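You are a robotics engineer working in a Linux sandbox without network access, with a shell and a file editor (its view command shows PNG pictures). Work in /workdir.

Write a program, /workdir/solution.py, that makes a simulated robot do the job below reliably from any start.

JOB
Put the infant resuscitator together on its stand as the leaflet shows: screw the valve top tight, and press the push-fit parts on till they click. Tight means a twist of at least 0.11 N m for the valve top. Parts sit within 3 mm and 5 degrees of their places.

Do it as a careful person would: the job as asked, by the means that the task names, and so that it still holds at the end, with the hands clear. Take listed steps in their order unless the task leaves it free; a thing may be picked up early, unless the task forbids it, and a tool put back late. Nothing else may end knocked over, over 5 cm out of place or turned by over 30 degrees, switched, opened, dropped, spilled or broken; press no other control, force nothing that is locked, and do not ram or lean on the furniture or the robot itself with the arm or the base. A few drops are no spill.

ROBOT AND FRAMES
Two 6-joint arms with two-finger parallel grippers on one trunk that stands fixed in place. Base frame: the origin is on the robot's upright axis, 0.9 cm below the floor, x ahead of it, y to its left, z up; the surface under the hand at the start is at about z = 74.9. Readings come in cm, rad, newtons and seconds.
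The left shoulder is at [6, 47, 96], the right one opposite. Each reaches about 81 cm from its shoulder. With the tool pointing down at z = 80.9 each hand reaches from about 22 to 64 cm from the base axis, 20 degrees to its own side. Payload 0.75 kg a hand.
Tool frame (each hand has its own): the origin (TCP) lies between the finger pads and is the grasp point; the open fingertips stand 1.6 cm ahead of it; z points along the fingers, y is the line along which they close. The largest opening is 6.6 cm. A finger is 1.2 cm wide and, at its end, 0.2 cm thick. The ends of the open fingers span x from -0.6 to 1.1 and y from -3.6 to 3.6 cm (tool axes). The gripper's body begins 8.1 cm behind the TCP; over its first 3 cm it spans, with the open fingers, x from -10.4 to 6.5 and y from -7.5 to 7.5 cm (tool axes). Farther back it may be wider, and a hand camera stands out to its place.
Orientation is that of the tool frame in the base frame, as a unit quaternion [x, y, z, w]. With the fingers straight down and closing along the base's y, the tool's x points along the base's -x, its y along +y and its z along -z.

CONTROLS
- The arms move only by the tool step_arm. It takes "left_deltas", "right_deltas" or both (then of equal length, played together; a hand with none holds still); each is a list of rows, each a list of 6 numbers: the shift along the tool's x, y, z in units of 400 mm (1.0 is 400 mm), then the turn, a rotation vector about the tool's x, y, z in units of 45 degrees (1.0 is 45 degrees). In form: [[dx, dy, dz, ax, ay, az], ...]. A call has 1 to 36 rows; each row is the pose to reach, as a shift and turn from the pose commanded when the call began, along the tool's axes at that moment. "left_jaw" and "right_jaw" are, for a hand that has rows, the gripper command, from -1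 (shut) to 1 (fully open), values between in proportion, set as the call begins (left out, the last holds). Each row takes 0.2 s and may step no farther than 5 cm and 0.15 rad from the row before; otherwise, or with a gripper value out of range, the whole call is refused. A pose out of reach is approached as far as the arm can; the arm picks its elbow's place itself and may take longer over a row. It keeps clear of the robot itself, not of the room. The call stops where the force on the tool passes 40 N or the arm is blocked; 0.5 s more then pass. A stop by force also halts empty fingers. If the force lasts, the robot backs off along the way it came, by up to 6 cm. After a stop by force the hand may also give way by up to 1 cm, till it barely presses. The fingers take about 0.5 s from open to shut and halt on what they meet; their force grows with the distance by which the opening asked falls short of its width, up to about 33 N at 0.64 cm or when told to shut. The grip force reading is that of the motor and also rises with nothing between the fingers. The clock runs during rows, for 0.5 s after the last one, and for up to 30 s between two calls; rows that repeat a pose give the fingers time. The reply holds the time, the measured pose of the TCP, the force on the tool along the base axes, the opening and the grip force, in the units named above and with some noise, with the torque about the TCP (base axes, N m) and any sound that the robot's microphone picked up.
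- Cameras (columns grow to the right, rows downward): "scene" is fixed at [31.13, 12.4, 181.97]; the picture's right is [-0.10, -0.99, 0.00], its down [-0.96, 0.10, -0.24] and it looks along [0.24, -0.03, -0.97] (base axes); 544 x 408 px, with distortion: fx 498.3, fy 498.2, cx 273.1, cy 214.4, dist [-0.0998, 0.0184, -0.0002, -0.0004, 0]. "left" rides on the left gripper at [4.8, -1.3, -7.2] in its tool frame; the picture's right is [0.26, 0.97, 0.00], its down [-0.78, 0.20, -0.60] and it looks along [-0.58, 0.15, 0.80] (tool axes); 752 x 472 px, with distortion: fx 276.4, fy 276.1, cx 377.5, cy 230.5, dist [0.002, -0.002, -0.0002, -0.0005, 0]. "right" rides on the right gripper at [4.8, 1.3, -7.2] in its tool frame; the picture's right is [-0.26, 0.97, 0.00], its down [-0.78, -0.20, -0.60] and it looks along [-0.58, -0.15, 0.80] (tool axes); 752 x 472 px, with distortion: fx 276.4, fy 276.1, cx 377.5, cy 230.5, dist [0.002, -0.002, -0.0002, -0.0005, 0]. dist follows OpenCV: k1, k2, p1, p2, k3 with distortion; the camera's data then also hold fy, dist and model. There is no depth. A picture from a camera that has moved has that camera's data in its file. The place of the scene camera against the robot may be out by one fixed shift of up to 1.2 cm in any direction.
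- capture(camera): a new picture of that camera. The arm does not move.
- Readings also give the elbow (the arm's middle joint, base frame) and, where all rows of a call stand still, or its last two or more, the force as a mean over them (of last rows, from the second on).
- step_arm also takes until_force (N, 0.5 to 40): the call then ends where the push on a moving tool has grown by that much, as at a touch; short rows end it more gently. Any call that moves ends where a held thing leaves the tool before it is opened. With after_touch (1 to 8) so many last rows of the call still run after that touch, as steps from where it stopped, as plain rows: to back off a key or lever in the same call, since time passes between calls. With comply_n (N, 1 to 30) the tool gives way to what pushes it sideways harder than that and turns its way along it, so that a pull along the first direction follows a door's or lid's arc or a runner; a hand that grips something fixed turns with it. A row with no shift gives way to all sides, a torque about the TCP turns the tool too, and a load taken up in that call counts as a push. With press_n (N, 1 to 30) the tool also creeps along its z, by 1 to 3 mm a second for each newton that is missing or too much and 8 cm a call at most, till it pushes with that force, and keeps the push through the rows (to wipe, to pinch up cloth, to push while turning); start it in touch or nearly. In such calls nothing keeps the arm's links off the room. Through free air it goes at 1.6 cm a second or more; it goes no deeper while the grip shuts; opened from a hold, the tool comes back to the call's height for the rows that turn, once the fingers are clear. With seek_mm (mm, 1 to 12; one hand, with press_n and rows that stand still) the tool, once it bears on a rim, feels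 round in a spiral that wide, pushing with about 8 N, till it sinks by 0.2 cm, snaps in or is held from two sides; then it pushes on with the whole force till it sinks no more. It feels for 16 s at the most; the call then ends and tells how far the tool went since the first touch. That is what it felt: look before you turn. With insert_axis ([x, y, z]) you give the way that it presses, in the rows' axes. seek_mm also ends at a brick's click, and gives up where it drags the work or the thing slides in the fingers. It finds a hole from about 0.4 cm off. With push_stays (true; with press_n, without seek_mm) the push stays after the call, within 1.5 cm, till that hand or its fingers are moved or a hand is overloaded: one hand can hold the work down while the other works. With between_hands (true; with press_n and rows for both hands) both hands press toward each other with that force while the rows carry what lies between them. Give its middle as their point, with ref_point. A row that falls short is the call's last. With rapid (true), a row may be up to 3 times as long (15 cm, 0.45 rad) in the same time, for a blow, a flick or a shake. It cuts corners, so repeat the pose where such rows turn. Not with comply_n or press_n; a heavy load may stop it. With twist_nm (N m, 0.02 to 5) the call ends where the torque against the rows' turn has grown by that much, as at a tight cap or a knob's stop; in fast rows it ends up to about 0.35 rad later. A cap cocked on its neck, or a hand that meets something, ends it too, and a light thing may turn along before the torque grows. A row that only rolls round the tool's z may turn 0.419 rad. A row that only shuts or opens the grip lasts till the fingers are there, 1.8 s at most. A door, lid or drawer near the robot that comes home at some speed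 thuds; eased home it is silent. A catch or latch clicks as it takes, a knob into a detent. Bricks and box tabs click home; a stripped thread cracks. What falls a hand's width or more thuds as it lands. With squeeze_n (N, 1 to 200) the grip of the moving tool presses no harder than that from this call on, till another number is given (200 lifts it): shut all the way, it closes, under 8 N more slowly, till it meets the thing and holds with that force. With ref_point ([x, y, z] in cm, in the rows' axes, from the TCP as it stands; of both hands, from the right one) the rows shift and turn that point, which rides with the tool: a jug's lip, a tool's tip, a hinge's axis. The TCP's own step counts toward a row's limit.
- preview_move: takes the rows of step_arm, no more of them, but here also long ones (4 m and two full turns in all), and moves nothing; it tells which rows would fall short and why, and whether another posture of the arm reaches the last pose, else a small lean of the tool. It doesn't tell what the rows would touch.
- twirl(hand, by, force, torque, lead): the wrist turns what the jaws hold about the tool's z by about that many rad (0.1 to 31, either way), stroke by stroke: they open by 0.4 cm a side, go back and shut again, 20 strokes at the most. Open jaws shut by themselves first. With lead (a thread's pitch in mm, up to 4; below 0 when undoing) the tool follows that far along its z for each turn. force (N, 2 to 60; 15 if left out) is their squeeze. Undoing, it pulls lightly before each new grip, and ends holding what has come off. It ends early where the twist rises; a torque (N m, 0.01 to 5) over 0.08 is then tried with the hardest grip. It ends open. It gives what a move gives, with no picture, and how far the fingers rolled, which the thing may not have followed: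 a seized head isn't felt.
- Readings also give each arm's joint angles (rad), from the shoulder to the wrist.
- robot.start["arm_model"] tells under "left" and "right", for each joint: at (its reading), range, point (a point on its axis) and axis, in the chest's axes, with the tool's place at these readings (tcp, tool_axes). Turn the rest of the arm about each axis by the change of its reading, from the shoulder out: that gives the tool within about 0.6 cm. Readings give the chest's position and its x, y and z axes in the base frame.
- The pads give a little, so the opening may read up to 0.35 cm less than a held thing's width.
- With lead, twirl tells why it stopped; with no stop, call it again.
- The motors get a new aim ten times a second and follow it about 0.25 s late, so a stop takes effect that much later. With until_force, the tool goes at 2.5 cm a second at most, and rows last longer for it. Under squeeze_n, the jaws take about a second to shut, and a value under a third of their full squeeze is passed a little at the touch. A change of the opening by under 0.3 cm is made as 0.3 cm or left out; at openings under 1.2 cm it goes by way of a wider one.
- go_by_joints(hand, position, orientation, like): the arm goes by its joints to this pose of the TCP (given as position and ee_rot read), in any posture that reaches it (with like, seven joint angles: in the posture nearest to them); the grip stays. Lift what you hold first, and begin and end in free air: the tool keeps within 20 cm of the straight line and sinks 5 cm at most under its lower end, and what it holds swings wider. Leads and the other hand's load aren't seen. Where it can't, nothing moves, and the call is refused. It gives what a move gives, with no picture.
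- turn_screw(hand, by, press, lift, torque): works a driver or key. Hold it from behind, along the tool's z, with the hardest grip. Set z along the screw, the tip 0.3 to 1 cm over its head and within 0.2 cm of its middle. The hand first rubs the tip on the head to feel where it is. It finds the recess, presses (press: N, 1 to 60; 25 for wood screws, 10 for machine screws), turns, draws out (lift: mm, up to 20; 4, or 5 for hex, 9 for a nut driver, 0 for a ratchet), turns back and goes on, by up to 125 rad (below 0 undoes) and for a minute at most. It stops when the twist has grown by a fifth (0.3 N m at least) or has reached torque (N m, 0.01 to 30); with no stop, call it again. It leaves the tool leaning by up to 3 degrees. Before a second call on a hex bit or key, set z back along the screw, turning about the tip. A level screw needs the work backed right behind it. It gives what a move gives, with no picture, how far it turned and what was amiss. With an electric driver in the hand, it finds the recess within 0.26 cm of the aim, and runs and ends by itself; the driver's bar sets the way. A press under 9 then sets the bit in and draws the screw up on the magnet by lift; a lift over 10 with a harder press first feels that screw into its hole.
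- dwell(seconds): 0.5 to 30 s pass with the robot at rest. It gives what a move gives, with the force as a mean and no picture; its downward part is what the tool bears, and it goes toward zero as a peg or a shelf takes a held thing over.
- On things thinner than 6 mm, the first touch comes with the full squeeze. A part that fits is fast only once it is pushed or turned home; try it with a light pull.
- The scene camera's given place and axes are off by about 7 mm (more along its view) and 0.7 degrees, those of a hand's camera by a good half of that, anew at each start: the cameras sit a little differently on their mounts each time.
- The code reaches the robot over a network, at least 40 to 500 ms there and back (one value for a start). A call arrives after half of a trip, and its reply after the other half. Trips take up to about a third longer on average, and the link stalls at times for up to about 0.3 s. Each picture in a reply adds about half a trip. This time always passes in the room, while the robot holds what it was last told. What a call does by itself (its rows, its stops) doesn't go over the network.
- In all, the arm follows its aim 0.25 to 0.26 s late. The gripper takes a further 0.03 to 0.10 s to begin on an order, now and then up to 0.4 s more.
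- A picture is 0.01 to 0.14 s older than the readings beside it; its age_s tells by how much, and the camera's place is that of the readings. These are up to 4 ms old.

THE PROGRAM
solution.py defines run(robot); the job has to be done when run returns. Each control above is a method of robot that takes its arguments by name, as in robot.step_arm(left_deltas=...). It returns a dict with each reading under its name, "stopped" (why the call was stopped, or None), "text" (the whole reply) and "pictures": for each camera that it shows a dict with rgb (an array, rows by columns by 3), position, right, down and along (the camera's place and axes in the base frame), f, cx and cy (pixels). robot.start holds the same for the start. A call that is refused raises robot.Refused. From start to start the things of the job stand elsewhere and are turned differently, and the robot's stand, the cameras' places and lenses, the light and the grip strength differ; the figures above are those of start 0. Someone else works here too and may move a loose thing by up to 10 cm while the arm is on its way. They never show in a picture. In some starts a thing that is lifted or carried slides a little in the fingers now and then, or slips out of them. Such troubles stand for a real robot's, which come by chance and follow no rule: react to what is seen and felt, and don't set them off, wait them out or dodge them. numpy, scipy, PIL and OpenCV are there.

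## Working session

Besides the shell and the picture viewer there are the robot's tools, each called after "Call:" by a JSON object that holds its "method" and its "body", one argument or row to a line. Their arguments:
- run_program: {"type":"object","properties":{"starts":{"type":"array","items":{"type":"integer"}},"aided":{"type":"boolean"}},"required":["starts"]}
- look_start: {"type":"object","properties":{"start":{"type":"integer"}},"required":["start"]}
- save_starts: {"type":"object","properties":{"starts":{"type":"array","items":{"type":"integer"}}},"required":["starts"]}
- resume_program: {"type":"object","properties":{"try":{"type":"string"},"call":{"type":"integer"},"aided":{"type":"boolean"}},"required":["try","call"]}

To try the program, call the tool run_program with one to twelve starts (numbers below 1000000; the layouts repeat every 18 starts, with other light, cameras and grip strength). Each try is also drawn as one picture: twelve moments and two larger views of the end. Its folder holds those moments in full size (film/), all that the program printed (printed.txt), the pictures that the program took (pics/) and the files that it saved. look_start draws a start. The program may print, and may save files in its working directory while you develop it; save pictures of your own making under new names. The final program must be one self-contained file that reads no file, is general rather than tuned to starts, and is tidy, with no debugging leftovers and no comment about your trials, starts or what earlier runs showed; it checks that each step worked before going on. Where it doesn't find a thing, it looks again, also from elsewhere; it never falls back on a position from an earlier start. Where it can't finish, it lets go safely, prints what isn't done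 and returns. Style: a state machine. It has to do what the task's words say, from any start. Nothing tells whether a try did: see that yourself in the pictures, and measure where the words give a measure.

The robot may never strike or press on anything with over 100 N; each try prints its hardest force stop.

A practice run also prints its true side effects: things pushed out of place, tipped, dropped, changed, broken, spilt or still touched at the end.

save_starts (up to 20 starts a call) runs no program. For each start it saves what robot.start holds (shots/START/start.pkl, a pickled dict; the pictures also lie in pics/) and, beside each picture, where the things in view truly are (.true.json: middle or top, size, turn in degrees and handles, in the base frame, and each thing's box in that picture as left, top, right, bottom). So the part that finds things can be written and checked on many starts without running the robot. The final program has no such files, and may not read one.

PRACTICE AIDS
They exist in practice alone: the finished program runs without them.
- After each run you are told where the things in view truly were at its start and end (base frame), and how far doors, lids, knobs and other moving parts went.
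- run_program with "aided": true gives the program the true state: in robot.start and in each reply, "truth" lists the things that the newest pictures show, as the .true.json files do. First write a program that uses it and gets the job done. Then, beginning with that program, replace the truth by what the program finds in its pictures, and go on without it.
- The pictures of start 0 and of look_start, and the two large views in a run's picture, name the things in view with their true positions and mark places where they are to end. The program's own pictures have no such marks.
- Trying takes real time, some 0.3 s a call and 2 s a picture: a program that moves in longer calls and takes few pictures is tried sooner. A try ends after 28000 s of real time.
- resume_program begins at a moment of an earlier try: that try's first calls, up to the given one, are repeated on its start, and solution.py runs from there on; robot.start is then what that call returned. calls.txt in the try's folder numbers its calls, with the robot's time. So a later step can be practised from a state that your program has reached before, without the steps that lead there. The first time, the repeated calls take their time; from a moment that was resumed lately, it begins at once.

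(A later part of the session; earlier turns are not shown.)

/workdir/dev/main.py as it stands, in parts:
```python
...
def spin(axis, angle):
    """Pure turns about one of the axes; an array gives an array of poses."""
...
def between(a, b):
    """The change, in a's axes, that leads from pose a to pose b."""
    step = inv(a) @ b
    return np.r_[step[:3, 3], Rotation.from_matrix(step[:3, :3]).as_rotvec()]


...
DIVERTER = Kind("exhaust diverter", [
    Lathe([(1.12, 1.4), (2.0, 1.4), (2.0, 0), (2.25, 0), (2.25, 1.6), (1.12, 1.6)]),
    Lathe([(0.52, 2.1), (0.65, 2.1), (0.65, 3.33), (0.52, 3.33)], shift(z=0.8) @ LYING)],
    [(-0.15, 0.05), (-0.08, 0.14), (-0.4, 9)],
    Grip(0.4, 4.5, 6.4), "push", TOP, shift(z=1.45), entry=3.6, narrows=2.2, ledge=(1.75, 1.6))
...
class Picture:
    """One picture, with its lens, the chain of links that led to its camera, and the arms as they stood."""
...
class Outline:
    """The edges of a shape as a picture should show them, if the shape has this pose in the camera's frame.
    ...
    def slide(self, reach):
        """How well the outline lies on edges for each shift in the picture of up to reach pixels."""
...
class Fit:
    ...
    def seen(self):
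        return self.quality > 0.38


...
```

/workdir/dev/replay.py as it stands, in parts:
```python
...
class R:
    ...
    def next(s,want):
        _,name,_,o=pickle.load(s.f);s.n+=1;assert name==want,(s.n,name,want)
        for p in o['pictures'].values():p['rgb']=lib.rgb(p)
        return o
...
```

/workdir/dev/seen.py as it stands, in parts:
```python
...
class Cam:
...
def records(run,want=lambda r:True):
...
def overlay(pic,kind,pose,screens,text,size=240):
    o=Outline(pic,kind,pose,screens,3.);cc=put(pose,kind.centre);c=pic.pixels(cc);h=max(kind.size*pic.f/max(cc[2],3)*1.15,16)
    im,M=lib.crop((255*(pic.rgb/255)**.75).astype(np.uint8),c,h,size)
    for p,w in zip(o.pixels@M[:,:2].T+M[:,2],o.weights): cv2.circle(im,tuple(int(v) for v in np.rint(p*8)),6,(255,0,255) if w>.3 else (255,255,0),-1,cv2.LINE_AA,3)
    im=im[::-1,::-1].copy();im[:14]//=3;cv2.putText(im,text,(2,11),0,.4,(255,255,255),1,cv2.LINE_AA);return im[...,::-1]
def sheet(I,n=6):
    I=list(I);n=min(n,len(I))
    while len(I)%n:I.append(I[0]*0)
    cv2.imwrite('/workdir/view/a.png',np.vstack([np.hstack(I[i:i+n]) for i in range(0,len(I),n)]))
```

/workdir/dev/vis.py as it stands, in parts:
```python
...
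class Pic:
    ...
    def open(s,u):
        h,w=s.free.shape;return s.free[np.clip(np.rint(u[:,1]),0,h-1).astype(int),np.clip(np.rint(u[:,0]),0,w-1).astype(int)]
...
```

```bash
cd /workdir; cat src/c_arm.py; cat dev/yaw3.py; cat dev/harness.py; cat dev/cfg.py
```

```text
# ---------------------------------------------------------------------------------------------
# The arms
# ---------------------------------------------------------------------------------------------

OPEN = 6.6
STIFFNESS = np.array([80, 280, 250, 90, 140, 12]) * 100.0        # of the joints, N cm a rad
FRICTION = np.array([2, 12.5, 7, 3.5, 3, 1.5]) / 1000           # by how much a moving joint trails its aim
LEVERS = np.array([55, 50, 35, 15, 22, 8])                       # about how far each joint swings the gripper, cm a rad
# Cuts through a finger: z, least x, most x, inner y, outer y at the least x and at the most x.
FINGER = [(1.6, -0.224, 0.746, 0.0, 0.165, 0.165), (-2.5, -1.683, 1.562, 0.398, 1.6, 1.979),
          (-3.6, -2.1, 2.0, 0.5, 2.0, 2.9), (-4.8, -2.5, 2.2, 0.6, 2.4, 3.1), (-6.5, -2.6, 2.0, 0.8, 2.6, 2.6),
          (-9.0, -2.6, 2.2, 0.8, 3.0, 3.0)]


def finger_piece(cuts, gap, side, margin=0.0):
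    corners = [(x, side * (y + gap / 2), z) for z, x0, x1, inner, outer0, outer1 in cuts
               for x, y in ((x0, inner), (x1, inner), (x0, outer0), (x1, outer1))]
    return Hull(corners, margin)


class Trouble(Exception):
    """A step did not work."""


class Hopeless(Trouble):
    """Trying again would not help."""


class Arm:
    """One arm: its geometry, its last readings and its motion.

    Joint angles are those of the right arm; the left one's are mirrored to match.  The motors are
    aimed past the wanted angles by the lag that friction and weight were last seen to cause.
    """

    def __init__(self, link, side):
        self.link, self.side = link, side
        self.mirror = np.array([-1, 1, 1, -1, 1, -1]) if side == "left" else np.ones(6)
        model = link.reply["arm_model"][side]
        shoulder, elbow, wrist = np.array(model["point"])[[1, 3, 5]]
        self.shoulder = shoulder + link.reply["chest position"]
        self.upper, self.fore, self.hand = norm(elbow - shoulder), norm(wrist - elbow), norm(model["tcp"] - wrist)
        self.q = self.canonical(model["at"])
        self.crook = wrap(np.arctan2((elbow - shoulder) @ spin(Z, self.q[0])[:3, 0], (elbow - shoulder)[2]) - self.q[1])
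        self.low, self.high = np.delete(model["range"], 2, 0).T + [[0.07], [-0.07]]
        self.low[2] = self.crook + 0.22
        self.aim, self.way = self.q.copy(), np.zeros(6)
        self.trim, self.friction, self.urge = np.zeros(6), FRICTION.copy(), np.zeros(6)
        self.gap, self.grip_force = link.reply[side + "_finger_gap"], 0.0

    def canonical(self, angles):
        return np.delete(angles, 2) * self.mirror

    def read(self, reply):
        """Takes in a reply; the position is given more finely than the angles and refines them."""
        q = self.canonical(reply[self.side + "_joint angles"])
        rates = self.rates(q)[:3]
        miss = reply[self.side + "_position"] - self.fk(q)[:3, 3]
        q += (rates.T @ np.linalg.solve(rates @ rates.T + 400 * np.eye(3), miss)).clip(-6e-4, 6e-4)
        self.q, self.way = q, (self.way + (q - self.q) / 0.002).clip(-1, 1)
        self.gap, self.grip_force = reply[self.side + "_finger_gap"], reply[self.side + "_grasp_force"]

    def links(self, q):
        """The frame after each joint, and the tool's."""
        q = np.moveaxis(q, -1, 0)
        return list(itertools.accumulate([
            shift(*self.shoulder) @ spin(Z, q[0]),
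            spin(Y, q[1] + self.crook),
            shift(z=self.upper) @ spin(Y, q[2] - self.crook - np.pi / 2),
            shift(x=self.fore) @ spin(X, q[3]),
            spin(Y, q[4]),
            spin(X, q[5]),
            shift(x=self.hand) @ LYING], np.matmul))

    def fk(self, q):
        return self.links(q)[-1]

    def rates(self, q, point=None):
        """How each joint shifts a point that rides with the tool (else the TCP), and turns the tool."""
        links = np.array(self.links(q))
        axes = links[np.arange(6), :3, [Z, Y, Y, X, Y, X]]
        point = links[-1, :3, 3] if point is None else point
        return np.hstack([np.cross(axes, point - links[:6, :3, 3]), axes]).T

    def ik(self, pose, like):
        """Joint angles for tool poses, with the wrist flipped the way that is nearer to like."""
        x, y, z = np.moveaxis(pose[..., :3, 3] - self.hand * pose[..., :3, 2] - self.shoulder, -1, 0)
        span = x * x + y * y + z * z
        bend = np.arccos(((span - self.upper ** 2 - self.fore ** 2) / (2 * self.upper * self.fore)).clip(-1, 1))
        rise = np.arctan2(self.fore * np.sin(bend), self.upper + self.fore * np.cos(bend))
        waist, upper = np.arctan2(y, x), np.arctan2(np.hypot(x, y), z) - rise
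        w = spin(Y, np.pi / 2 - upper - bend) @ spin(Z, -waist) @ pose @ LYING.T
        q = np.stack([waist, upper - self.crook, bend + self.crook, np.arctan2(w[..., 1, 0], -w[..., 2, 0]),
                      np.arccos(w[..., 0, 0].clip(-1, 1)), np.arctan2(w[..., 0, 1], w[..., 0, 2])], -1)
        flipped = wrap(q * [1, 1, 1, 1, -1, 1] + np.pi * np.array([0, 0, 0, 1, 0, 1]))
        return np.where(norm(flipped - like, axis=-1, keepdims=True) < norm(q - like, axis=-1, keepdims=True),
                        flipped, q)

    def anchor(self):
        """Makes the pose that rows count from a known one, by going to where the tool is."""
        self.aim, self.trim, self.urge = self.q.copy(), np.zeros(6), np.zeros(6)
        aim = self.q + self.sag(self.q)
        pose = self.fk(aim)
        self.link.call("go_by_joints", hand=self.side, position=pose[:3, 3].tolist(),
                       orientation=Rotation.from_matrix(pose[:3, :3]).as_quat().tolist(),
                       like=np.insert(aim * self.mirror, 2, 0).tolist())
        self.aim = aim

    def drive(self, aims, jaw=None, **options):
        """Aims the motors at each of these joint angles in turn; returns why it was stopped, if it was."""
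        if jaw is not None:
            options[self.side + "_jaw"] = float(np.clip(2 * jaw / OPEN - 1, -1, 1))
        steps = []
        for a, b in zip([self.aim, *aims], aims):
            step = between(self.fk(a), self.fk(b))
            steps += list(np.linspace(a, b, int(max(norm(step[:3]) / 4.8, norm(step[3:]) / 0.144)) + 2)[1:])
        for part in np.array_split(np.array(steps), (len(steps) + 35) // 36):
            start = self.fk(self.aim)
            rows = [(between(start, pose) / np.repeat([40, np.pi / 4], 3)).tolist() for pose in self.fk(part)]
            reply = self.link.call("step_arm", **{self.side + "_deltas": rows}, **options)
            stopped = reply["stopped"] or ("out of reach" if "out of reach" in reply["text"] else None)
            if stopped:
                self.anchor()
                return stopped
            self.aim = part[-1].copy()
        return None

    def glide(self, aim, rows=3):
        return self.drive(np.linspace(self.aim, aim, rows + 1)[1:])

    def sag(self, q):
        """By how much the motors must be aimed off to stand at q, friction aside."""
        upper_arm, forearm = np.sin(q[1] + self.crook), np.sin(q[1] + q[2])
        return self.trim - np.array([0, 0.0115 * upper_arm + 0.011 * forearm, 0.011 * forearm, 0, 0.001, 0])

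    def follow(self, path, pace=1.0, free=True, **options):
        """Moves along a path of joint angles, easing in and out; in free air the miss trims the aim."""
        path = np.vstack([self.q, path])
        steps = np.abs(np.diff(path, axis=0))
        rows = np.maximum(steps @ LEVERS / 4.2, steps.sum(1) / 0.135) / pace
        count = int(1.25 * rows.sum()) + 2
        speed = np.minimum(np.minimum(np.arange(count) + 1, count - np.arange(count)), max(0.2 * count, 1))
        along = np.cumsum(speed) / speed.sum() * rows.sum()
        aims, last, keen = [], self.q, np.full(6, 0.5)
        for q in np.stack([np.interp(along, np.r_[0, rows.cumsum()], joint) for joint in path.T], 1):
            moving = np.abs(q - last) > 0.25 * FRICTION
            self.urge = np.where(moving, np.sign(q - last), self.urge)
            last, keen = np.where(moving, q, last), np.maximum(keen, moving)
            aims.append(q + self.sag(q) + keen * self.urge * self.friction)
        stopped = self.drive(aims + aims[-1:], **options)
        if stopped:
            raise Trouble(f"the {self.side} arm was stopped: {stopped}")
        if free:
            if np.abs(path[-1] - self.q).max() > 0.05:
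                raise Trouble(f"something is in the {self.side} arm's way")
            miss = (path[-1] - self.q).clip(-0.01, 0.01)
            self.trim = (self.trim + 0.3 * miss).clip(-0.025, 0.025)
            self.friction += 0.15 * miss * self.urge * (np.abs(path[-1] - path[-2]) > 0.008)
            self.friction = self.friction.clip(0.4 * FRICTION, 1.8 * FRICTION)

    def set_jaw(self, opening, squeeze=200.0):
        stopped = self.drive([self.aim] * (5 if squeeze >= 30 else 12), jaw=opening, squeeze_n=squeeze)
        if stopped:
            self.drive([self.aim] * 8, jaw=opening, squeeze_n=squeeze)

    def shut(self, squeeze=200.0):
        """Touches gently before it grips."""
        self.set_jaw(0, 6)
        self.set_jaw(0, squeeze)


class Link:
    """The calls to the robot; keeps both arms' readings up to date and counts the clicks that are heard."""

    def __init__(self, robot):
        self.robot, self.reply, self.clicks, self.pops = robot, robot.start, 0, 0
        self.arms = [Arm(self, "left"), Arm(self, "right")]

    def call(self, name, **arguments):
        try:
            self.reply = getattr(self.robot, name)(**arguments)
        except self.robot.Refused as refusal:
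            raise Trouble(f"{name} was refused: {refusal}") from refusal
        self.listen(self.reply)
        for arm in self.arms:
            arm.read(self.reply)
        return self.reply

    def picture(self, camera):
        reply = self.robot.capture(camera=camera)
        self.listen(reply)
        return reply["pictures"][camera]

    def listen(self, reply):
        """A push fit snaps as it goes home, and pops if it comes loose again."""
        heard = str(reply.get("heard", ""))
        self.clicks += heard.count("snap") - heard.count("pop")
        self.pops += heard.count("pop")
import sys;sys.path.insert(0,'/workdir/dev')
from harness import *
from builtins import print
for d in sorted(glob.glob('/workdir/runs/%s_start*'%sys.argv[1])):
    out=[]
    for f in sorted(glob.glob(d+'/ck/*.pkl'),key=os.path.getmtime):
        if not any(s in f for s in('carry','insert','push','press_home','approach')):continue
        job,name,G.truth=pickle.load(open(f,'rb'))
        if job.kind is DIVERTER and name!='approach' or job.kind is MASK and name=='approach':
            e=[np.degrees(wrap(heading(job.things[k].pose)-heading(truepose(k,tr(k))))) for k in(DIVERTER,BODY)]
            out.append('%s %.0f/%.0f'%(name[:3],*e))
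            if job.kind is MASK:out.append('=> %d'%((tr(DIVERTER)['yaw']-tr(BODY)['yaw']+180)%360-180));break
    print(d[14:],*out)
"""dev wrapper: records calls, checkpoints states, logs errors against truth. Config in /workdir/dev/cfg.py"""
import main, lib, pickle, os, time, glob, traceback, importlib
from main import *
np.set_printoptions(precision=2,suppress=True,linewidth=220)
NAMES={'stand':'resuscitator stand','bag':'resuscitator bag','leaflet':'resuscitator leaflet'}
KINDS={k.name:k for k in vars(main).values() if isinstance(k,Kind)}
Kind.__reduce__=lambda s:(kind_named,(s.name,))
def kind_named(n): return KINDS[n]
Link.__getstate__=lambda s:{k:(v if k!='reply' else {a:b for a,b in v.items() if a!='pictures'}) for k,v in s.__dict__.items() if k!='robot'}
Link.pops=0
class G: truth={};f=None;rec=None;pic=0;t0=0;job=None;k=0
def log(*a): print(G.rec.n-1,*a,file=G.f,flush=True)
main.print=lambda *a:(log('PRINT',*a),print(*a))
main.dbg=lambda *a:log('   dbg',*[np.round(x,2) if isinstance(x,float) else x for x in a])
main.truth=lambda k:(lambda t:t and '%s %s yaw %d tilt %d'%(k.name,t['centre'],t['yaw'],t['tilt']))(tr(k))
def tcentre(kind,t): return np.array([{'valve body':2,'exhaust diverter':.55}.get(kind.name,0),0,t['size'][2]/2])
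def tr(kind): return G.truth.get(NAMES.get(kind.name,kind.name))
def truepose(kind,t):
    R=spin(Z,np.radians(t['yaw'])+{'exhaust diverter':np.pi,'leaflet':np.pi/2}.get(kind.name,0))@spin(Y,np.radians(t['tilt']))
    return shift(*t['centre'])@R@shift(*-tcentre(kind,t))
def overlay(pic,kind,pose,screens,text,size=240):
    o=Outline(pic,kind,pose,screens,3.);cc=put(pose,kind.centre);c=pic.pixels(cc);h=max(kind.size*pic.f/max(cc[2],3)*1.15,16)
    im,M=lib.crop((255*(pic.rgb/255)**.75).astype(np.uint8),c,h,size)
    for p,w in zip(o.pixels@M[:,:2].T+M[:,2],o.weights): cv2.circle(im,tuple(int(v) for v in np.rint(p*8)),6,(255,0,255) if w>.3 else (255,255,0),-1,cv2.LINE_AA,3)
    if pic.camera.parent: im=im[::-1,::-1].copy()
    im[:14]//=3;cv2.putText(im,text,(2,11),0,.4,(255,255,255),1,cv2.LINE_AA);return im
_pic=Link.picture
def picture(self,camera):
    o=self.robot.capture(camera=camera);self.listen(o)
    if o.get('heard'):log('  !! heard in capture',o['heard'])
    for n,t in lib.truth(o).items():
        old=G.truth.get(n);j=G.job;k=KINDS.get({v:k for k,v in NAMES.items()}.get(n,n));T=j and j.things.get(k)
        if old and norm(np.subtract(t['centre'],old['centre']))>1 and not (T and k is j.kind and T.parent is not j.world.table): log('  !! MOVED',n,old['centre'],t['centre'],t.get('tilt'))
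    G.truth.update(lib.truth(o));o['pictures'][camera].update(cam=camera,n=G.rec.n-1);return o['pictures'][camera]
Link.picture=picture
_measure=World.measure
_track=main.track
def track(*a,**k): G.last=a[:5];return _track(*a,**k)
main.track=track
def measure(self,pic,thing,*a,**k):
    c0=thing.centre;fit=_measure(self,pic,thing,*a,**k);t=tr(thing.kind);P=thing.pose
    if fit.share>0.02:
        _,shape,exp,doubt,scr=G.last
        pickle.dump(dict(n=pic.data['n'],cam=pic.data['cam'],white=pic.white,kind=thing.kind.name,squash=None if shape is thing.kind else shape.solids[0].place,exp=exp,doubt=doubt,scr=[(next((k.name for k in KINDS.values() if k.solids is s),s),e) for s,e in scr],pose=fit.pose,q=fit.quality,share=fit.share,err=t and put(P,tcentre(thing.kind,t))-t['centre'],state=G.state,held=thing.parent in self.hands,loose=thing.parent is self.table),G.seen);G.seen.flush()
        log('   see',pic.data['cam'],thing.kind.name,'q %.2f sh %.2f d %.0f'%(fit.quality,fit.share,norm(fit.pose[:3,3])),'moved',thing.centre-c0,*(('err',put(P,tcentre(thing.kind,t))-t['centre'],'tilt %.1f/%d'%(np.degrees(lean(P)),t['tilt'])) if t else ('tilt %.1f'%np.degrees(lean(P)),)))
        G.k+=1;cv2.imwrite('fits/%04d_%04d.jpg'%(G.rec.n-1,G.k),overlay(pic,thing.kind,fit.pose,self.screens(pic,thing),'%d %s %s %.2f'%(G.rec.n-1,pic.data['cam'][0],thing.kind.name,fit.quality))[...,::-1])
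    return fit
World.measure=measure
_call=Link.call
def call(self,name,**kw):
    o=_call(self,name,**kw)
    x=[l for l in o['text'].split('\n') if not l.startswith(('left_','right_','chest','time','right joints','left joints','stops so'))]
    if x:log('  !!',x)
    return o
Link.call=call
_jaw=Arm.set_jaw
def set_jaw(self,*a,**k):
    _jaw(self,*a,**k);log('   jaw',self.side,a,'gap',self.gap,'force',self.grip_force)
Arm.set_jaw=set_jaw
_follow=Arm.follow
def follow(self,path,pace=1.,free=True,**k):
    q=self.q.copy();_follow(self,path,pace,free,**k)
    if free: print(self.side=='left' and 1 or 0,*q,*path[-1],*self.aim,*self.q,*self.urge,file=open('moves.txt','a'))
Arm.follow=follow
_line=Hand.line
def line(self,pose,*a,**k):
    r=_line(self,pose,*a,**k);log('   line',self.side,'miss',put(self.pose,TIP)-put(pose,TIP),'q',self.q,'dq',np.round(1000*(self.q-self.arm.ik(pose,self.q)),1),'lean %.0f'%np.degrees(np.pi-lean(pose)));return r
Hand.line=line
_step=Job.step
def step(self,state):
    n=G.rec.n-1;G.state=name=state.__name__
    log('STATE',name,self.kind.name if self.to_do else '','t %.0f cpu %.0f'%(self.link.reply['time_s'],time.process_time()-G.t0))
    pickle.dump((self,name,G.truth),open('ck/%04d_%s.pkl'%(n,name),'wb'))
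    if G.cfg.stop(self,name): return None
    return _step(self,state)
Job.step=step
_note=World.note
def note(self,kind,pose,spread):
    new=kind not in self.things;T=_note(self,kind,pose,spread);t=tr(kind)
    if new: log('   found',kind.name,T.centre,'tilt %.0f'%np.degrees(lean(pose)),*(('true',t['centre'],t['tilt']) if t else ()))
    return T
World.note=note
def run(robot,resume=None,rec=None):
    import cfg;G.cfg=cfg;G.t0=time.process_time()
    for d in('fits','ck'):os.makedirs(d,exist_ok=True)
    G.f=open('log.txt','w');G.seen=open('seen.pkl','wb');G.rec=robot=rec or lib.Rec(robot)
    try:
        if resume or robot.start['time_s']>0:
            r,n,*nm=resume or cfg.RESUME
            job,name,G.truth=pickle.load(open(sorted(glob.glob(f'/workdir/runs/{r}*/ck/{n:04d}_{nm[0] if nm else ""}*.pkl'),key=os.path.getmtime)[0],'rb'));job.link.robot=robot;robot.n=n+1;G.job=job
            job.run(getattr(job,getattr(cfg,'STATE',None) or name))
        else:
            G.truth=lib.truth(robot.start);G.job=job=Job(robot);job.run(job.survey)
    except Exception:
        log(traceback.format_exc());print(traceback.format_exc()[-150:])
    log('END cpu %.0f'%(time.process_time()-G.t0))
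from harness import *
RESUME=None
def stop(job,name): return name=='recover' and job.tries['recover',len(job.to_do)]>3
```

```bash
cd /workdir; for s in 200 201 202 203 204 205 206 207 208 209 210 211; do echo == $s; cat runs/036_start$s/printed.txt | head -20; tail -1 runs/036_start$s/calls.txt; done; ls runs/036_start202; cat dev/crops.py; cat dev/replay.py
```

```text
== 200
press_home: the fingers do not get down to the valve body
check: the valve body did not stay on
check: the valve body did not stay on
The resuscitator is put together.
1066 2367.7 s step_arm
== 201
The resuscitator is put together.
805 1616.1 s step_arm
== 202
press_home: the valve body is no longer where it was
check: the valve body did not stay on
The resuscitator is put together.
917 2020.2 s step_arm
== 203
carry: the left arm was stopped: stopped in row 21 (left hand): the held thing left the tool; the commanded pose is now the measured one
pick: the fingers have no good hold on the intake disc
pick: the fingers have no good hold on the intake disc
The resuscitator is put together.
931 1987.9 s step_arm
== 204
The resuscitator is put together.
878 1910.1 s step_arm
== 205
pick: the intake disc did not come along
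The resuscitator is put together.
1043 2163.9 s step_arm
== 206
screw: something is in the left arm's way
The resuscitator is put together.
886 1734.8 s step_arm
== 207
The resuscitator is put together.
800 1695.1 s step_arm
== 208
The resuscitator is put together.
780 1559.6 s step_arm
== 209
The resuscitator is put together.
785 1726.8 s step_arm
== 210
insert: the left arm was stopped: stopped in row 3 (left hand): the held thing left the tool; the commanded pose is now the measured one
The resuscitator is put together.
966 2122.8 s step_arm
== 211
search: the stand is not to be found
The resuscitator is put together.
862 1716.4 s step_arm
calls.txt
film
film.png
pics
printed.txt
solution.py
"crops.py RUN a b x y z half [maxdist] [size]: crops of the hand cameras' pictures round a place -> view/a.png"
import sys,glob,json,cv2,numpy as np,os
run,a,b=sys.argv[1],int(sys.argv[2]),int(sys.argv[3]);P=np.array([float(v) for v in sys.argv[4:7]]);half=float(sys.argv[7]);md=float(sys.argv[8]) if len(sys.argv)>8 else 35;S=int(sys.argv[9]) if len(sys.argv)>9 else 200
T=[]
for f in sorted(glob.glob(f'/workdir/runs/{run}/pics/*.json'),key=lambda f:int(os.path.basename(f).split('_')[0])):
    n=int(os.path.basename(f).split('_')[0])
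    if not a<=n<=b:continue
    c=json.load(open(f));d=P-c['position'];x,y,z=(d@c[k] for k in('right','down','along'))
    if z<3 or np.linalg.norm(d)>md:continue
    u,v=c['cx']+c['f']*x/z,c['cy']+c['f']*y/z
    if not(0<u<752 and 0<v<472):continue
    h=half*c['f']/z;s=S/(2*h);im=cv2.warpAffine(cv2.imread(f[:-4]+'png'),np.array([[s,0,S/2-s*u],[0,s,S/2-s*v]]),(S,S),flags=cv2.INTER_CUBIC)[::-1,::-1].copy()
    im=(255*(im/255)**.8).astype(np.uint8);im[:13]//=3;cv2.putText(im,os.path.basename(f)[:-5],(2,10),0,.4,(255,255,255),1,cv2.LINE_AA);T.append(im)
W=1400//S;print(len(T));T=T[:W*5];T+=[np.zeros_like(T[0])]*(-len(T)%W)
cv2.imwrite('/workdir/view/a.png',np.vstack([np.hstack(T[i:i+W]) for i in range(0,len(T),W)]))
"replay.py RUN: runs the present code on a run's recorded replies, in /tmp/replay/RUN"
import sys,os;sys.path.insert(0,'/workdir/dev');d='/tmp/replay/'+sys.argv[1];os.makedirs(d,exist_ok=True);os.chdir(d)
from harness import *
class R:
    Refused=KeyError
    def __init__(s): s.f=open(f'/workdir/runs/{sys.argv[1]}/log.pkl','rb');s.n=0;s.start=s.next('start')
    def next(s,want):
        _,name,_,o=pickle.load(s.f);s.n+=1;assert name==want,(s.n,name,want)
        for p in o['pictures'].values():p['rgb']=lib.rgb(p)
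        return o
    def __getattr__(s,name): return lambda **k:s.next(name)
r=R()
if len(sys.argv)>2:
    n=int(sys.argv[2])
    while pickle.load(r.f)[0]<n:pass
    run(r,resume=(sys.argv[1],n,*sys.argv[3:]),rec=r)
else:run(r,rec=r)
```

```bash
cd /workdir; cat dev/seen.py; echo ------; cat dev/yaw2.py; echo ------; cat dev/lib.py; cd dev; timeout 500 python yaw3.py '03[235]'
```

```text
"recorded measurements"
import sys;sys.path.insert(0,'/workdir/dev')
import main,lib,pickle,glob
from main import *
np.set_printoptions(precision=2,suppress=True,linewidth=220)
KINDS={k.name:k for k in vars(main).values() if isinstance(k,Kind)}
def each(p):
    f=open(p,'rb')
    while True:
        try: yield pickle.load(f)
        except EOFError: return
class Cam:
    parent=True
    def chain(s):return ()
def records(run,want=lambda r:True):
    R=list(each(f'/workdir/runs/{run}/seen.pkl'));E=np.median([r['err'] for r in R if r['err'] is not None and r['q']>.6 and r['n']>60] or [[0,0,0]],0)
    by=collections.defaultdict(list)
    for r in R:
        r['run']=run;r['off']=norm(r['err']-E) if r['err'] is not None else np.nan
        if want(r):by[r['n']].append(r)
    for n,name,kw,o in each(f'/workdir/runs/{run}/log.pkl'):
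        if n in by:
            p=o['pictures'][by[n][0]['cam']];p['rgb']=lib.rgb(p);pic=Picture(p,Cam(),by[n][0]['white'])
            for r in by[n]:
                k=KINDS[r['kind']];r['shape']=k if r['squash'] is None else Kind(k.name,[Lathe(k.solids[0].a,r['squash'])],k.colour)
                r['scr']=[(KINDS[s].solids if isinstance(s,str) else s,e) for s,e in r['scr']]
                yield pic,r
def overlay(pic,kind,pose,screens,text,size=240):
    o=Outline(pic,kind,pose,screens,3.);cc=put(pose,kind.centre);c=pic.pixels(cc);h=max(kind.size*pic.f/max(cc[2],3)*1.15,16)
    im,M=lib.crop((255*(pic.rgb/255)**.75).astype(np.uint8),c,h,size)
    for p,w in zip(o.pixels@M[:,:2].T+M[:,2],o.weights): cv2.circle(im,tuple(int(v) for v in np.rint(p*8)),6,(255,0,255) if w>.3 else (255,255,0),-1,cv2.LINE_AA,3)
    im=im[::-1,::-1].copy();im[:14]//=3;cv2.putText(im,text,(2,11),0,.4,(255,255,255),1,cv2.LINE_AA);return im[...,::-1]
def sheet(I,n=6):
    I=list(I);n=min(n,len(I))
    while len(I)%n:I.append(I[0]*0)
    cv2.imwrite('/workdir/view/a.png',np.vstack([np.hstack(I[i:i+n]) for i in range(0,len(I),n)]))
------
import sys,glob,pickle,os
from harness import *
for d in sorted(sum([glob.glob(f'/workdir/runs/{p}*') for p in sys.argv[1:]],[])):
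    out=[]
    for f in sorted(glob.glob(d+'/ck/*.pkl'),key=os.path.getmtime):
        try: job,name,G.truth=pickle.load(open(f,'rb'))
        except Exception as e: continue
        if job.kind is DIVERTER and DIVERTER in job.things and name not in('approach','release') or name=='finish':
            e=[np.degrees(wrap(heading(job.things[k].pose)-heading(truepose(k,dict(tr(k),tilt=0))))) for k in (DIVERTER,BODY)]
            out.append('%s %.0f/%.0f'%(name[:5],*e)+(' (%d)'%(tr(DIVERTER)['yaw']-tr(BODY)['yaw']) if name in('insert','push','finish') else ''))
    if out:print(d[-11:],' | '.join(out))
------
import numpy as np, pickle, cv2, os, time
from scipy.spatial.transform import Rotation as Rot
np.set_printoptions(precision=2,suppress=True,linewidth=200)
DOWN=np.diag([-1.,1.,-1.])
def Rx(a): return Rot.from_euler('x',a,degrees=True).as_matrix()
def Ry(a): return Rot.from_euler('y',a,degrees=True).as_matrix()
def Rz(a): return Rot.from_euler('z',a,degrees=True).as_matrix()
def rexp(w): return cv2.Rodrigues(np.asarray(w,float))[0]
def rlog(R): return Rot.from_matrix(R).as_rotvec()
def tool(yaw,tilt=0): return Rz(yaw)@Ry(-tilt)@DOWN
class Rec:
    "records all calls"
    def __init__(s,robot):
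        s._r=robot;s.start=robot.start;s.Refused=robot.Refused;s.n=0
        s.f=open('log.pkl','wb');s._log('start',{},robot.start)
    def _log(s,name,kw,o):
        o=dict(o);P={}
        for c,p in o.get('pictures',{}).items():
            p=dict(p);p['png']=cv2.imencode('.png',p.pop('rgb'))[1];P[c]=p
        o['pictures']=P
        pickle.dump((s.n,name,kw,o),s.f);s.f.flush();s.n+=1
    def __getattr__(s,name):
        fn=getattr(s._r,name)
        def call(**kw):
            o=fn(**kw);s._log(name,kw,o);return o
        return call
    def note(s,**kw):
        pickle.dump((s.n,'note',kw,{}),s.f);s.f.flush()
def load(run):
    import glob
    f=open(glob.glob(f'/workdir/runs/{run}*/log.pkl')[0],'rb');L=[]
    while True:
        try: L.append(pickle.load(f))
        except EOFError: break
    return L
def rgb(p): return p['rgb'] if 'rgb' in p else cv2.imdecode(p['png'],1)
class Kin:
    def __init__(s,m,chest):
        k=[0,1,3,4,5,6]
        s.at=np.array(m['at'])[k];s.rng=np.array(m['range'])[k];s.pt=np.array(m['point'])[k]+chest
        s.ax=np.array(m['axis'])[k];s.ax/=np.linalg.norm(s.ax,axis=1)[:,None]
        s.tcp=np.array(m['tcp'])+chest;s.R0=Rot.from_matrix(np.array(m['tool_axes']).T).as_matrix()
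    def fk(s,q,jac=False):
        R=np.eye(3);t=np.zeros(3);A=[];P=[]
        for i in range(6):
            A.append(R@s.ax[i]);P.append(R@s.pt[i]+t)
            Ri=rexp(s.ax[i]*(q[i]-s.at[i]));t=t+R@(s.pt[i]-Ri@s.pt[i]);R=R@Ri
        p=R@s.tcp+t
        if jac:
            A=np.array(A);return p,R@s.R0,np.vstack([np.cross(A,p-np.array(P)).T,A.T])
        return p,R@s.R0
    def ik(s,p,R,q):
        q=np.array(q,float)
        for i in range(60):
            p0,R0,J=s.fk(q,True);e=np.r_[p-p0,20*rlog(R@R0.T)];J[3:]*=20
            if np.abs(e).max()<1e-4:break
            d=np.linalg.solve(J.T@J+1e-2*np.eye(6),J.T@e);q+=d*min(1,0.3/np.abs(d).max())
        return q,np.abs(e).max()
def joints(o,h): return np.array(o[h+'_joint angles'])[[0,1,3,4,5,6]]
def pose(o,h): return np.array(o[h+'_position']),Rot.from_quat(o[h+'_ee_rot']).as_matrix()
class Arm:
    def __init__(s,robot,h):
        s.r=robot;s.h=h;s.last=robot.start
        s.p,s.R=pose(robot.start,h)
        s.k=Kin(robot.start['arm_model'][h],np.array([0,0,96.]))
    def go(s,p,R=None,jaw=None,hold=0,v=3,quiet=False,**kw):
        if R is None:R=s.R
        if not s.ok(p,R):
            print('unreachable',p);return None
        d=s.R.T@(np.array(p)-s.p);w=rlog(s.R.T@R)
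        n=int(max(1,np.ceil(np.linalg.norm(d)/v),np.ceil(np.linalg.norm(w)/0.12)))
        rows=[list(d*min(1,k/n)/40)+list(w*min(1,k/n)/(np.pi/4)) for k in range(1,n+1+hold)]
        a={s.h+'_deltas':rows}
        if jaw is not None:a[s.h+'_jaw']=jaw
        s.r.note(hand=s.h,p=np.array(p,float),R=R)
        o=s.r.step_arm(**a,**kw);s.last=o
        s.p=np.array(p,float);s.R=R
        pm,Rm=pose(o,s.h)
        if not quiet or o['stopped']:print(s.r.n-1,s.h,'cmd',s.p,'err',pm-s.p,np.degrees(rlog(Rm@R.T)),o['stopped'],o[s.h+'_ft_force'],o[s.h+'_finger_gap'],[ (k,v) for k,v in o.items() if 'sound' in k or 'hear' in k])
        return o
    def ok(s,p,R):
        q=joints(s.last,s.h);w=rlog(s.R.T@R)
        for t in np.linspace(0,1,12)[1:]:
            q0=q;q,e=s.k.ik(s.p+(np.array(p)-s.p)*t,s.R@rexp(w*t),q)
            if e>1e-2 or (q<s.k.rng[:,0]+.1).any() or (q>s.k.rng[:,1]-.1).any() or q[2]<0.4 or np.abs(q-q0).max()>0.8:return False
        return True
    def see(s): return s.r.capture(camera=s.h)
    def view(s,target,R,dist,off=(0,0)):
        "put target at dist along a ray a bit above the fingertips"
        sg=1 if s.h=='right' else -1
        c=np.array([4.8,1.3*sg,-7.2]);d=np.array([-0.25+off[0],-0.1*sg+off[1],1.]);d/=np.linalg.norm(d)
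        if s.go(np.array(target)-R@(c+d*dist),R,hold=1,quiet=True): return s.see()
def truth(o): return {t['name']:t for t in o.get('truth',[])}
def camR(p): return Rot.from_matrix(np.array([p['right'],p['down'],p['along']]).T).as_matrix()
def proj(p,X,R=None,c=None):
    R=camR(p) if R is None else R;c=p['position'] if c is None else c
    Y=(np.asarray(X,float)-c)@R;x=Y[...,0]/Y[...,2];y=Y[...,1]/Y[...,2];k1,k2,p1,p2,k3=p['dist'];r2=x*x+y*y;g=1+k1*r2+k2*r2*r2
    return np.stack([p['f']*(x*g+2*p1*x*y+p2*(r2+2*x*x))+p['cx'],p['fy']*(y*g+p1*(r2+2*y*y)+2*p2*x*y)+p['cy']],-1)
def crop(im,c,h,size):
    s=size/(2*h);M=np.array([[s,0,size/2-c[0]*s],[0,s,size/2-c[1]*s]]);return cv2.warpAffine(im,M,(size,size),flags=cv2.INTER_CUBIC),M
def sheet(ims,n,name):
    ims=list(ims)
    while len(ims)%n: ims.append(ims[0]*0)
    cv2.imwrite('/workdir/view/'+name+'.png',np.vstack([np.hstack(ims[i:i+n]) for i in range(0,len(ims),n)])[...,::-1])
032_start64 car 0/1 ins 3/1 pus 0/1 app -0/1 => 1
032_start66 car -0/14 car 0/14 ins -1/13 ins 4/-0 ins 3/0 pus 3/-1 app 3/-2 => -4
032_start67 car 0/1 ins -9/1 pus -9/1 car 0/1 ins 0/1 pus -0/0 pre 0/-0 app 1/1 => 0
032_start71 car 1/2 ins 2/1 pus 1/1 app 2/1 => -1
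032_start72 car 0/-1 car -0/-1 ins -0/-0 pus -0/-0 app -1/-0 => 0
032_start73 car -0/-1 ins 0/-1 pus -0/-1 app 0/-1 => -1
032_start74 car 0/-0 ins 0/-0 pus -0/0 app -0/-0 => 0
032_start75 car -0/1 ins 4/1 pus 3/0 app -1/0 => -3
032_start76 car -1/1 ins 1/0 pus -1/0 pre -0/-1 app -0/-1 => -2
032_start77 car 0/0 ins 1/1 pus 1/0 app 1/1 => 0
032_start79 car -0/-1 ins 0/-1 pus 0/-0 pre 0/0 app 0/6 => 0
032_start88 car -1/-0 ins -1/-1 pus -0/-1 pre -0/-1 app -0/0 => 0
033_start102 car 0/1 car 0/1 ins -0/1 pus -0/1 app 1/1 => 1
033_start80 car -0/1 ins -0/-0 pus -1/0 app -1/-0 => 0
033_start81 car -1/0 ins -0/-0 pus -1/-0 pre -0/-0 app -1/-1 => 2
033_start82 car 2/0 ins 2/0 pus 0/0 app -1/-0 => 0
033_start83 car 0/0 ins 2/-0 pus 1/-1 app -1/-0 => -1
033_start84
033_start85 car 1/0 ins 1/1 pus 1/0 app 1/1 => 1
033_start86 car 1/1 ins 1/1 pus 0/0 pre -1/0 app -0/0 => 1
033_start87 car -1/-0 ins -1/-1 pus -2/-1 pre -1/-1 app -1/-1 => 0
033_start89 car 2/2 ins 0/1 pus 1/1 app 1/-0 => -1
033_start90 car -0/-0 car -1/-0 ins -0/-0 pus -0/-0 app -2/-0 => 0
033_start95 car 1/-0 ins 0/0 pus 0/0 pre 0/1 app 1/2 => 2
035_start100 car 0/1 ins 3/1 pus 1/1 pre -0/1 app 0/1 => -1
035_start101 car -1/0 ins 1/-1 pus -0/0 app -1/-0 => 0
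035_start105 car -1/-0 ins -1/-1 pus -2/-1 app -1/-0 => 1
035_start120 car 0/2 car -0/2 ins 1/1 pus -0/1 app -1/0 => 1
035_start91 car 0/-1 ins -0/-0 pus -0/-0 app 0/-0 => 0
035_start92 car 1/0 ins 0/0 pus 0/-0 app 0/-0 => 0
035_start93 car -0/-1 ins -2/-0 pus -0/-1 app -0/-0 => 0
035_start94 car -9/1 ins -3/-0 pus -1/-0 pre -1/-1 app -1/0 => 0
035_start96 car -1/-1 ins -1/-0 pus -0/-0 app -1/-0 => 0
035_start97 car -0/-1 ins -1/-0 pus -0/-0 app 1/-0 => 0
035_start98 car -0/-0 ins -0/-0 pus -1/-0 app -0/-1 => 0
035_start99 car -0/1 ins -0/0 pus -0/0 pre 0/1 app -1/0 => 1
```

```bash
cd /workdir/dev; cat > yaw4.py <<'E'
"collects the diverter's recorded measurements -> /tmp/div/*.pkl"
from seen import *
import os
os.makedirs('/tmp/div',exist_ok=True)
for d in sorted(glob.glob('/workdir/runs/03[0235]_start*')):
    run=d[14:]
    if not os.path.exists(d+'/seen.pkl') or not os.path.exists(d+'/log.pkl'):print('no',run);continue
    L=[]
    for pic,r in records(run,lambda r:r['kind']=='exhaust diverter' and not r['loose'] and r['state'] in('align','insert','check','press_home')):
        r.pop('shape');L.append(({k:v for k,v in pic.data.items() if k!='rgb'},r))
    # cut where the mask's turn begins: first align after a check with the part not held
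    k=next((i for i,(p,r) in enumerate(L) if r['state']=='align' and not r['held']),len(L))
    pickle.dump(L[:k],open(f'/tmp/div/{run}.pkl','wb'));print(run,k,end='; ')
E
time OMP_NUM_THREADS=1 python yaw4.py; df -h /workdir | tail -1
```

```text
030_start54 13; 030_start56 16; 030_start57 16; 030_start59 13; 030_start61 16; 030_start62 0; 030_start63 13; 030_start65 13; 030_start68 16; 030_start69 0; 030_start70 0; 030_start78 13; 032_start64 13; 032_start66 29; 032_start67 29; 032_start71 13; 032_start72 13; 032_start73 13; 032_start74 13; 032_start75 13; 032_start76 16; 032_start77 13; 032_start79 16; 032_start88 16; 033_start102 14; 033_start80 14; 033_start81 17; 033_start82 14; 033_start83 14; 033_start84 0; 033_start85 14; 033_start86 17; 033_start87 17; 033_start89 14; 033_start90 14; 033_start95 17; 035_start100 17; 035_start101 14; 035_start105 14; 035_start120 14; 035_start91 14; 035_start92 14; 035_start93 14; 035_start94 17; 035_start96 14; 035_start97 14; 035_start98 14; 035_start99 17; /dev/vda        252G   31G   51G  39% /
real	0m30.021s
user	0m26.036s
sys	0m2.323s
```

```bash
cd /workdir/dev; cat > yaw5.py <<'E'
from seen import *
T=np.radians(np.arange(-40,41,2))
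def load(f):
    for p,r in pickle.load(open(f,'rb')):
        p['rgb']=lib.rgb(p);yield Picture(p,Cam(),r['white']),r
def scan(pic,r):
    pose=r['pose']@spin(Z,-between(r['exp'],r['pose'])[5])
    O=[Outline(pic,DIVERTER,pose@spin(Z,t),r['scr'],2.) for t in T]
    return np.array([(o.slide(1).max()-.2)*o.weights.sum() for o in O])
if __name__=='__main__':
    I=[]
    for f in sorted(glob.glob('/tmp/div/*.pkl')):
        out=[];S=0
        for pic,r in load(f):
            if r['state']=='check' and len(out)<2:
                s=scan(pic,r);S=S+s;b=s.argmax();far=np.abs(T-T[b])>.17
                out.append('%s %3.0f (%.1f)'%(r['cam'][0],np.degrees(T[b]),s[b]-s[far].max()))
                I.append(overlay(pic,DIVERTER,r['pose'],r['scr'],f[13:-4]+' '+out[-1],175))
        if out:
            b=S.argmax();print(f[9:-4],*out,'joint %3.0f (%.1f)'%(np.degrees(T[b]),S[b]-S[np.abs(T-T[b])>.17].max()))
    sheet(I[:48],8)
E
time OMP_NUM_THREADS=1 python yaw5.py
```

```text
030_start54 l   0 (6.4) r   2 (3.3) joint   2 (9.2)
030_start56 l  -2 (6.4) r   0 (12.8) joint   0 (18.8)
030_start57 l   0 (7.2) r   0 (11.0) joint   0 (19.4)
030_start59 l   2 (0.3) r  -2 (9.6) joint  -2 (10.3)
030_start61 l   0 (1.1) r   0 (3.5) joint   0 (7.1)
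030_start63 l  -2 (1.9) r  -2 (8.7) joint  -2 (14.2)
030_start65 l   0 (4.1) r  -2 (0.2) joint   0 (3.6)
030_start68 l   0 (16.3) r   0 (1.6) joint   0 (17.9)
030_start78 l   0 (7.8) r   2 (4.2) joint   2 (12.1)
032_start64 l   0 (20.0) r   0 (14.6) joint   0 (39.1)
032_start66 l   0 (10.0) r  -2 (20.7) joint  -2 (31.1)
032_start67 l   8 (3.6) r   2 (10.8) joint   2 (7.1)
032_start71 l  18 (1.9) r   0 (6.9) joint   0 (5.8)
032_start72 l  -2 (2.5) r   2 (3.8) joint   0 (6.1)
032_start73 l   0 (1.4) r   0 (17.7) joint   0 (19.3)
032_start74 l   0 (3.5) r   0 (6.2) joint   0 (13.4)
032_start75 l  -4 (11.6) r   0 (12.9) joint   0 (15.6)
032_start76 l  -2 (3.7) r   0 (9.6) joint   0 (15.9)
032_start77 l   0 (5.7) r   0 (11.0) joint   0 (18.8)
032_start79 l  -4 (8.5) r   0 (0.7) joint  -4 (8.1)
032_start88 l  -2 (8.6) r   0 (11.0) joint   0 (17.9)
033_start102 l   2 (10.4) r   0 (15.7) joint   0 (26.1)
033_start80 l   0 (7.0) r   2 (6.7) joint   0 (14.6)
033_start81 l   2 (3.9) r   0 (14.3) joint   0 (17.2)
033_start82 l   0 (7.4) r   2 (17.0) joint   0 (24.2)
033_start83 l   0 (8.5) r   0 (13.2) joint   0 (22.2)
033_start85 l  12 (3.1) r   0 (9.3) joint   0 (11.7)
033_start86 l   0 (11.4) r   2 (1.7) joint   0 (14.7)
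033_start87 l   0 (6.7) r   0 (9.8) joint   0 (18.3)
033_start89 l  -2 (6.8) r   2 (2.1) joint  -2 (6.3)
033_start90 l   0 (5.6) r -32 (0.3) joint   0 (6.9)
033_start95 l  -4 (7.5) r   0 (13.2) joint   0 (19.8)
035_start100 l  -2 (8.3) r   0 (13.4) joint   0 (24.3)
035_start101 l   0 (7.7) r   0 (16.2) joint   0 (27.0)
035_start105 l  -2 (4.7) r   2 (10.2) joint   2 (15.5)
035_start120 l   0 (8.7) r   2 (13.6) joint   0 (21.3)
035_start91 l   0 (0.5) r   0 (7.3) joint   0 (12.7)
035_start92 l  -2 (4.3) r   0 (7.4) joint   0 (14.7)
035_start93 l   4 (6.2) r   2 (5.1) joint   2 (11.4)
035_start94 l   0 (7.9) r   0 (10.8) joint   0 (20.9)
035_start96 l  -6 (4.1) r   0 (2.0) joint   0 (12.6)
035_start97 l  -6 (1.5) r -36 (2.9) joint  -6 (5.6)
035_start98 l -12 (5.7) r   0 (8.5) joint   0 (5.6)
035_start99 l   2 (4.2) r  -2 (4.9) joint   0 (10.4)
real	0m22.590s
user	0m21.832s
sys	0m0.569s
```

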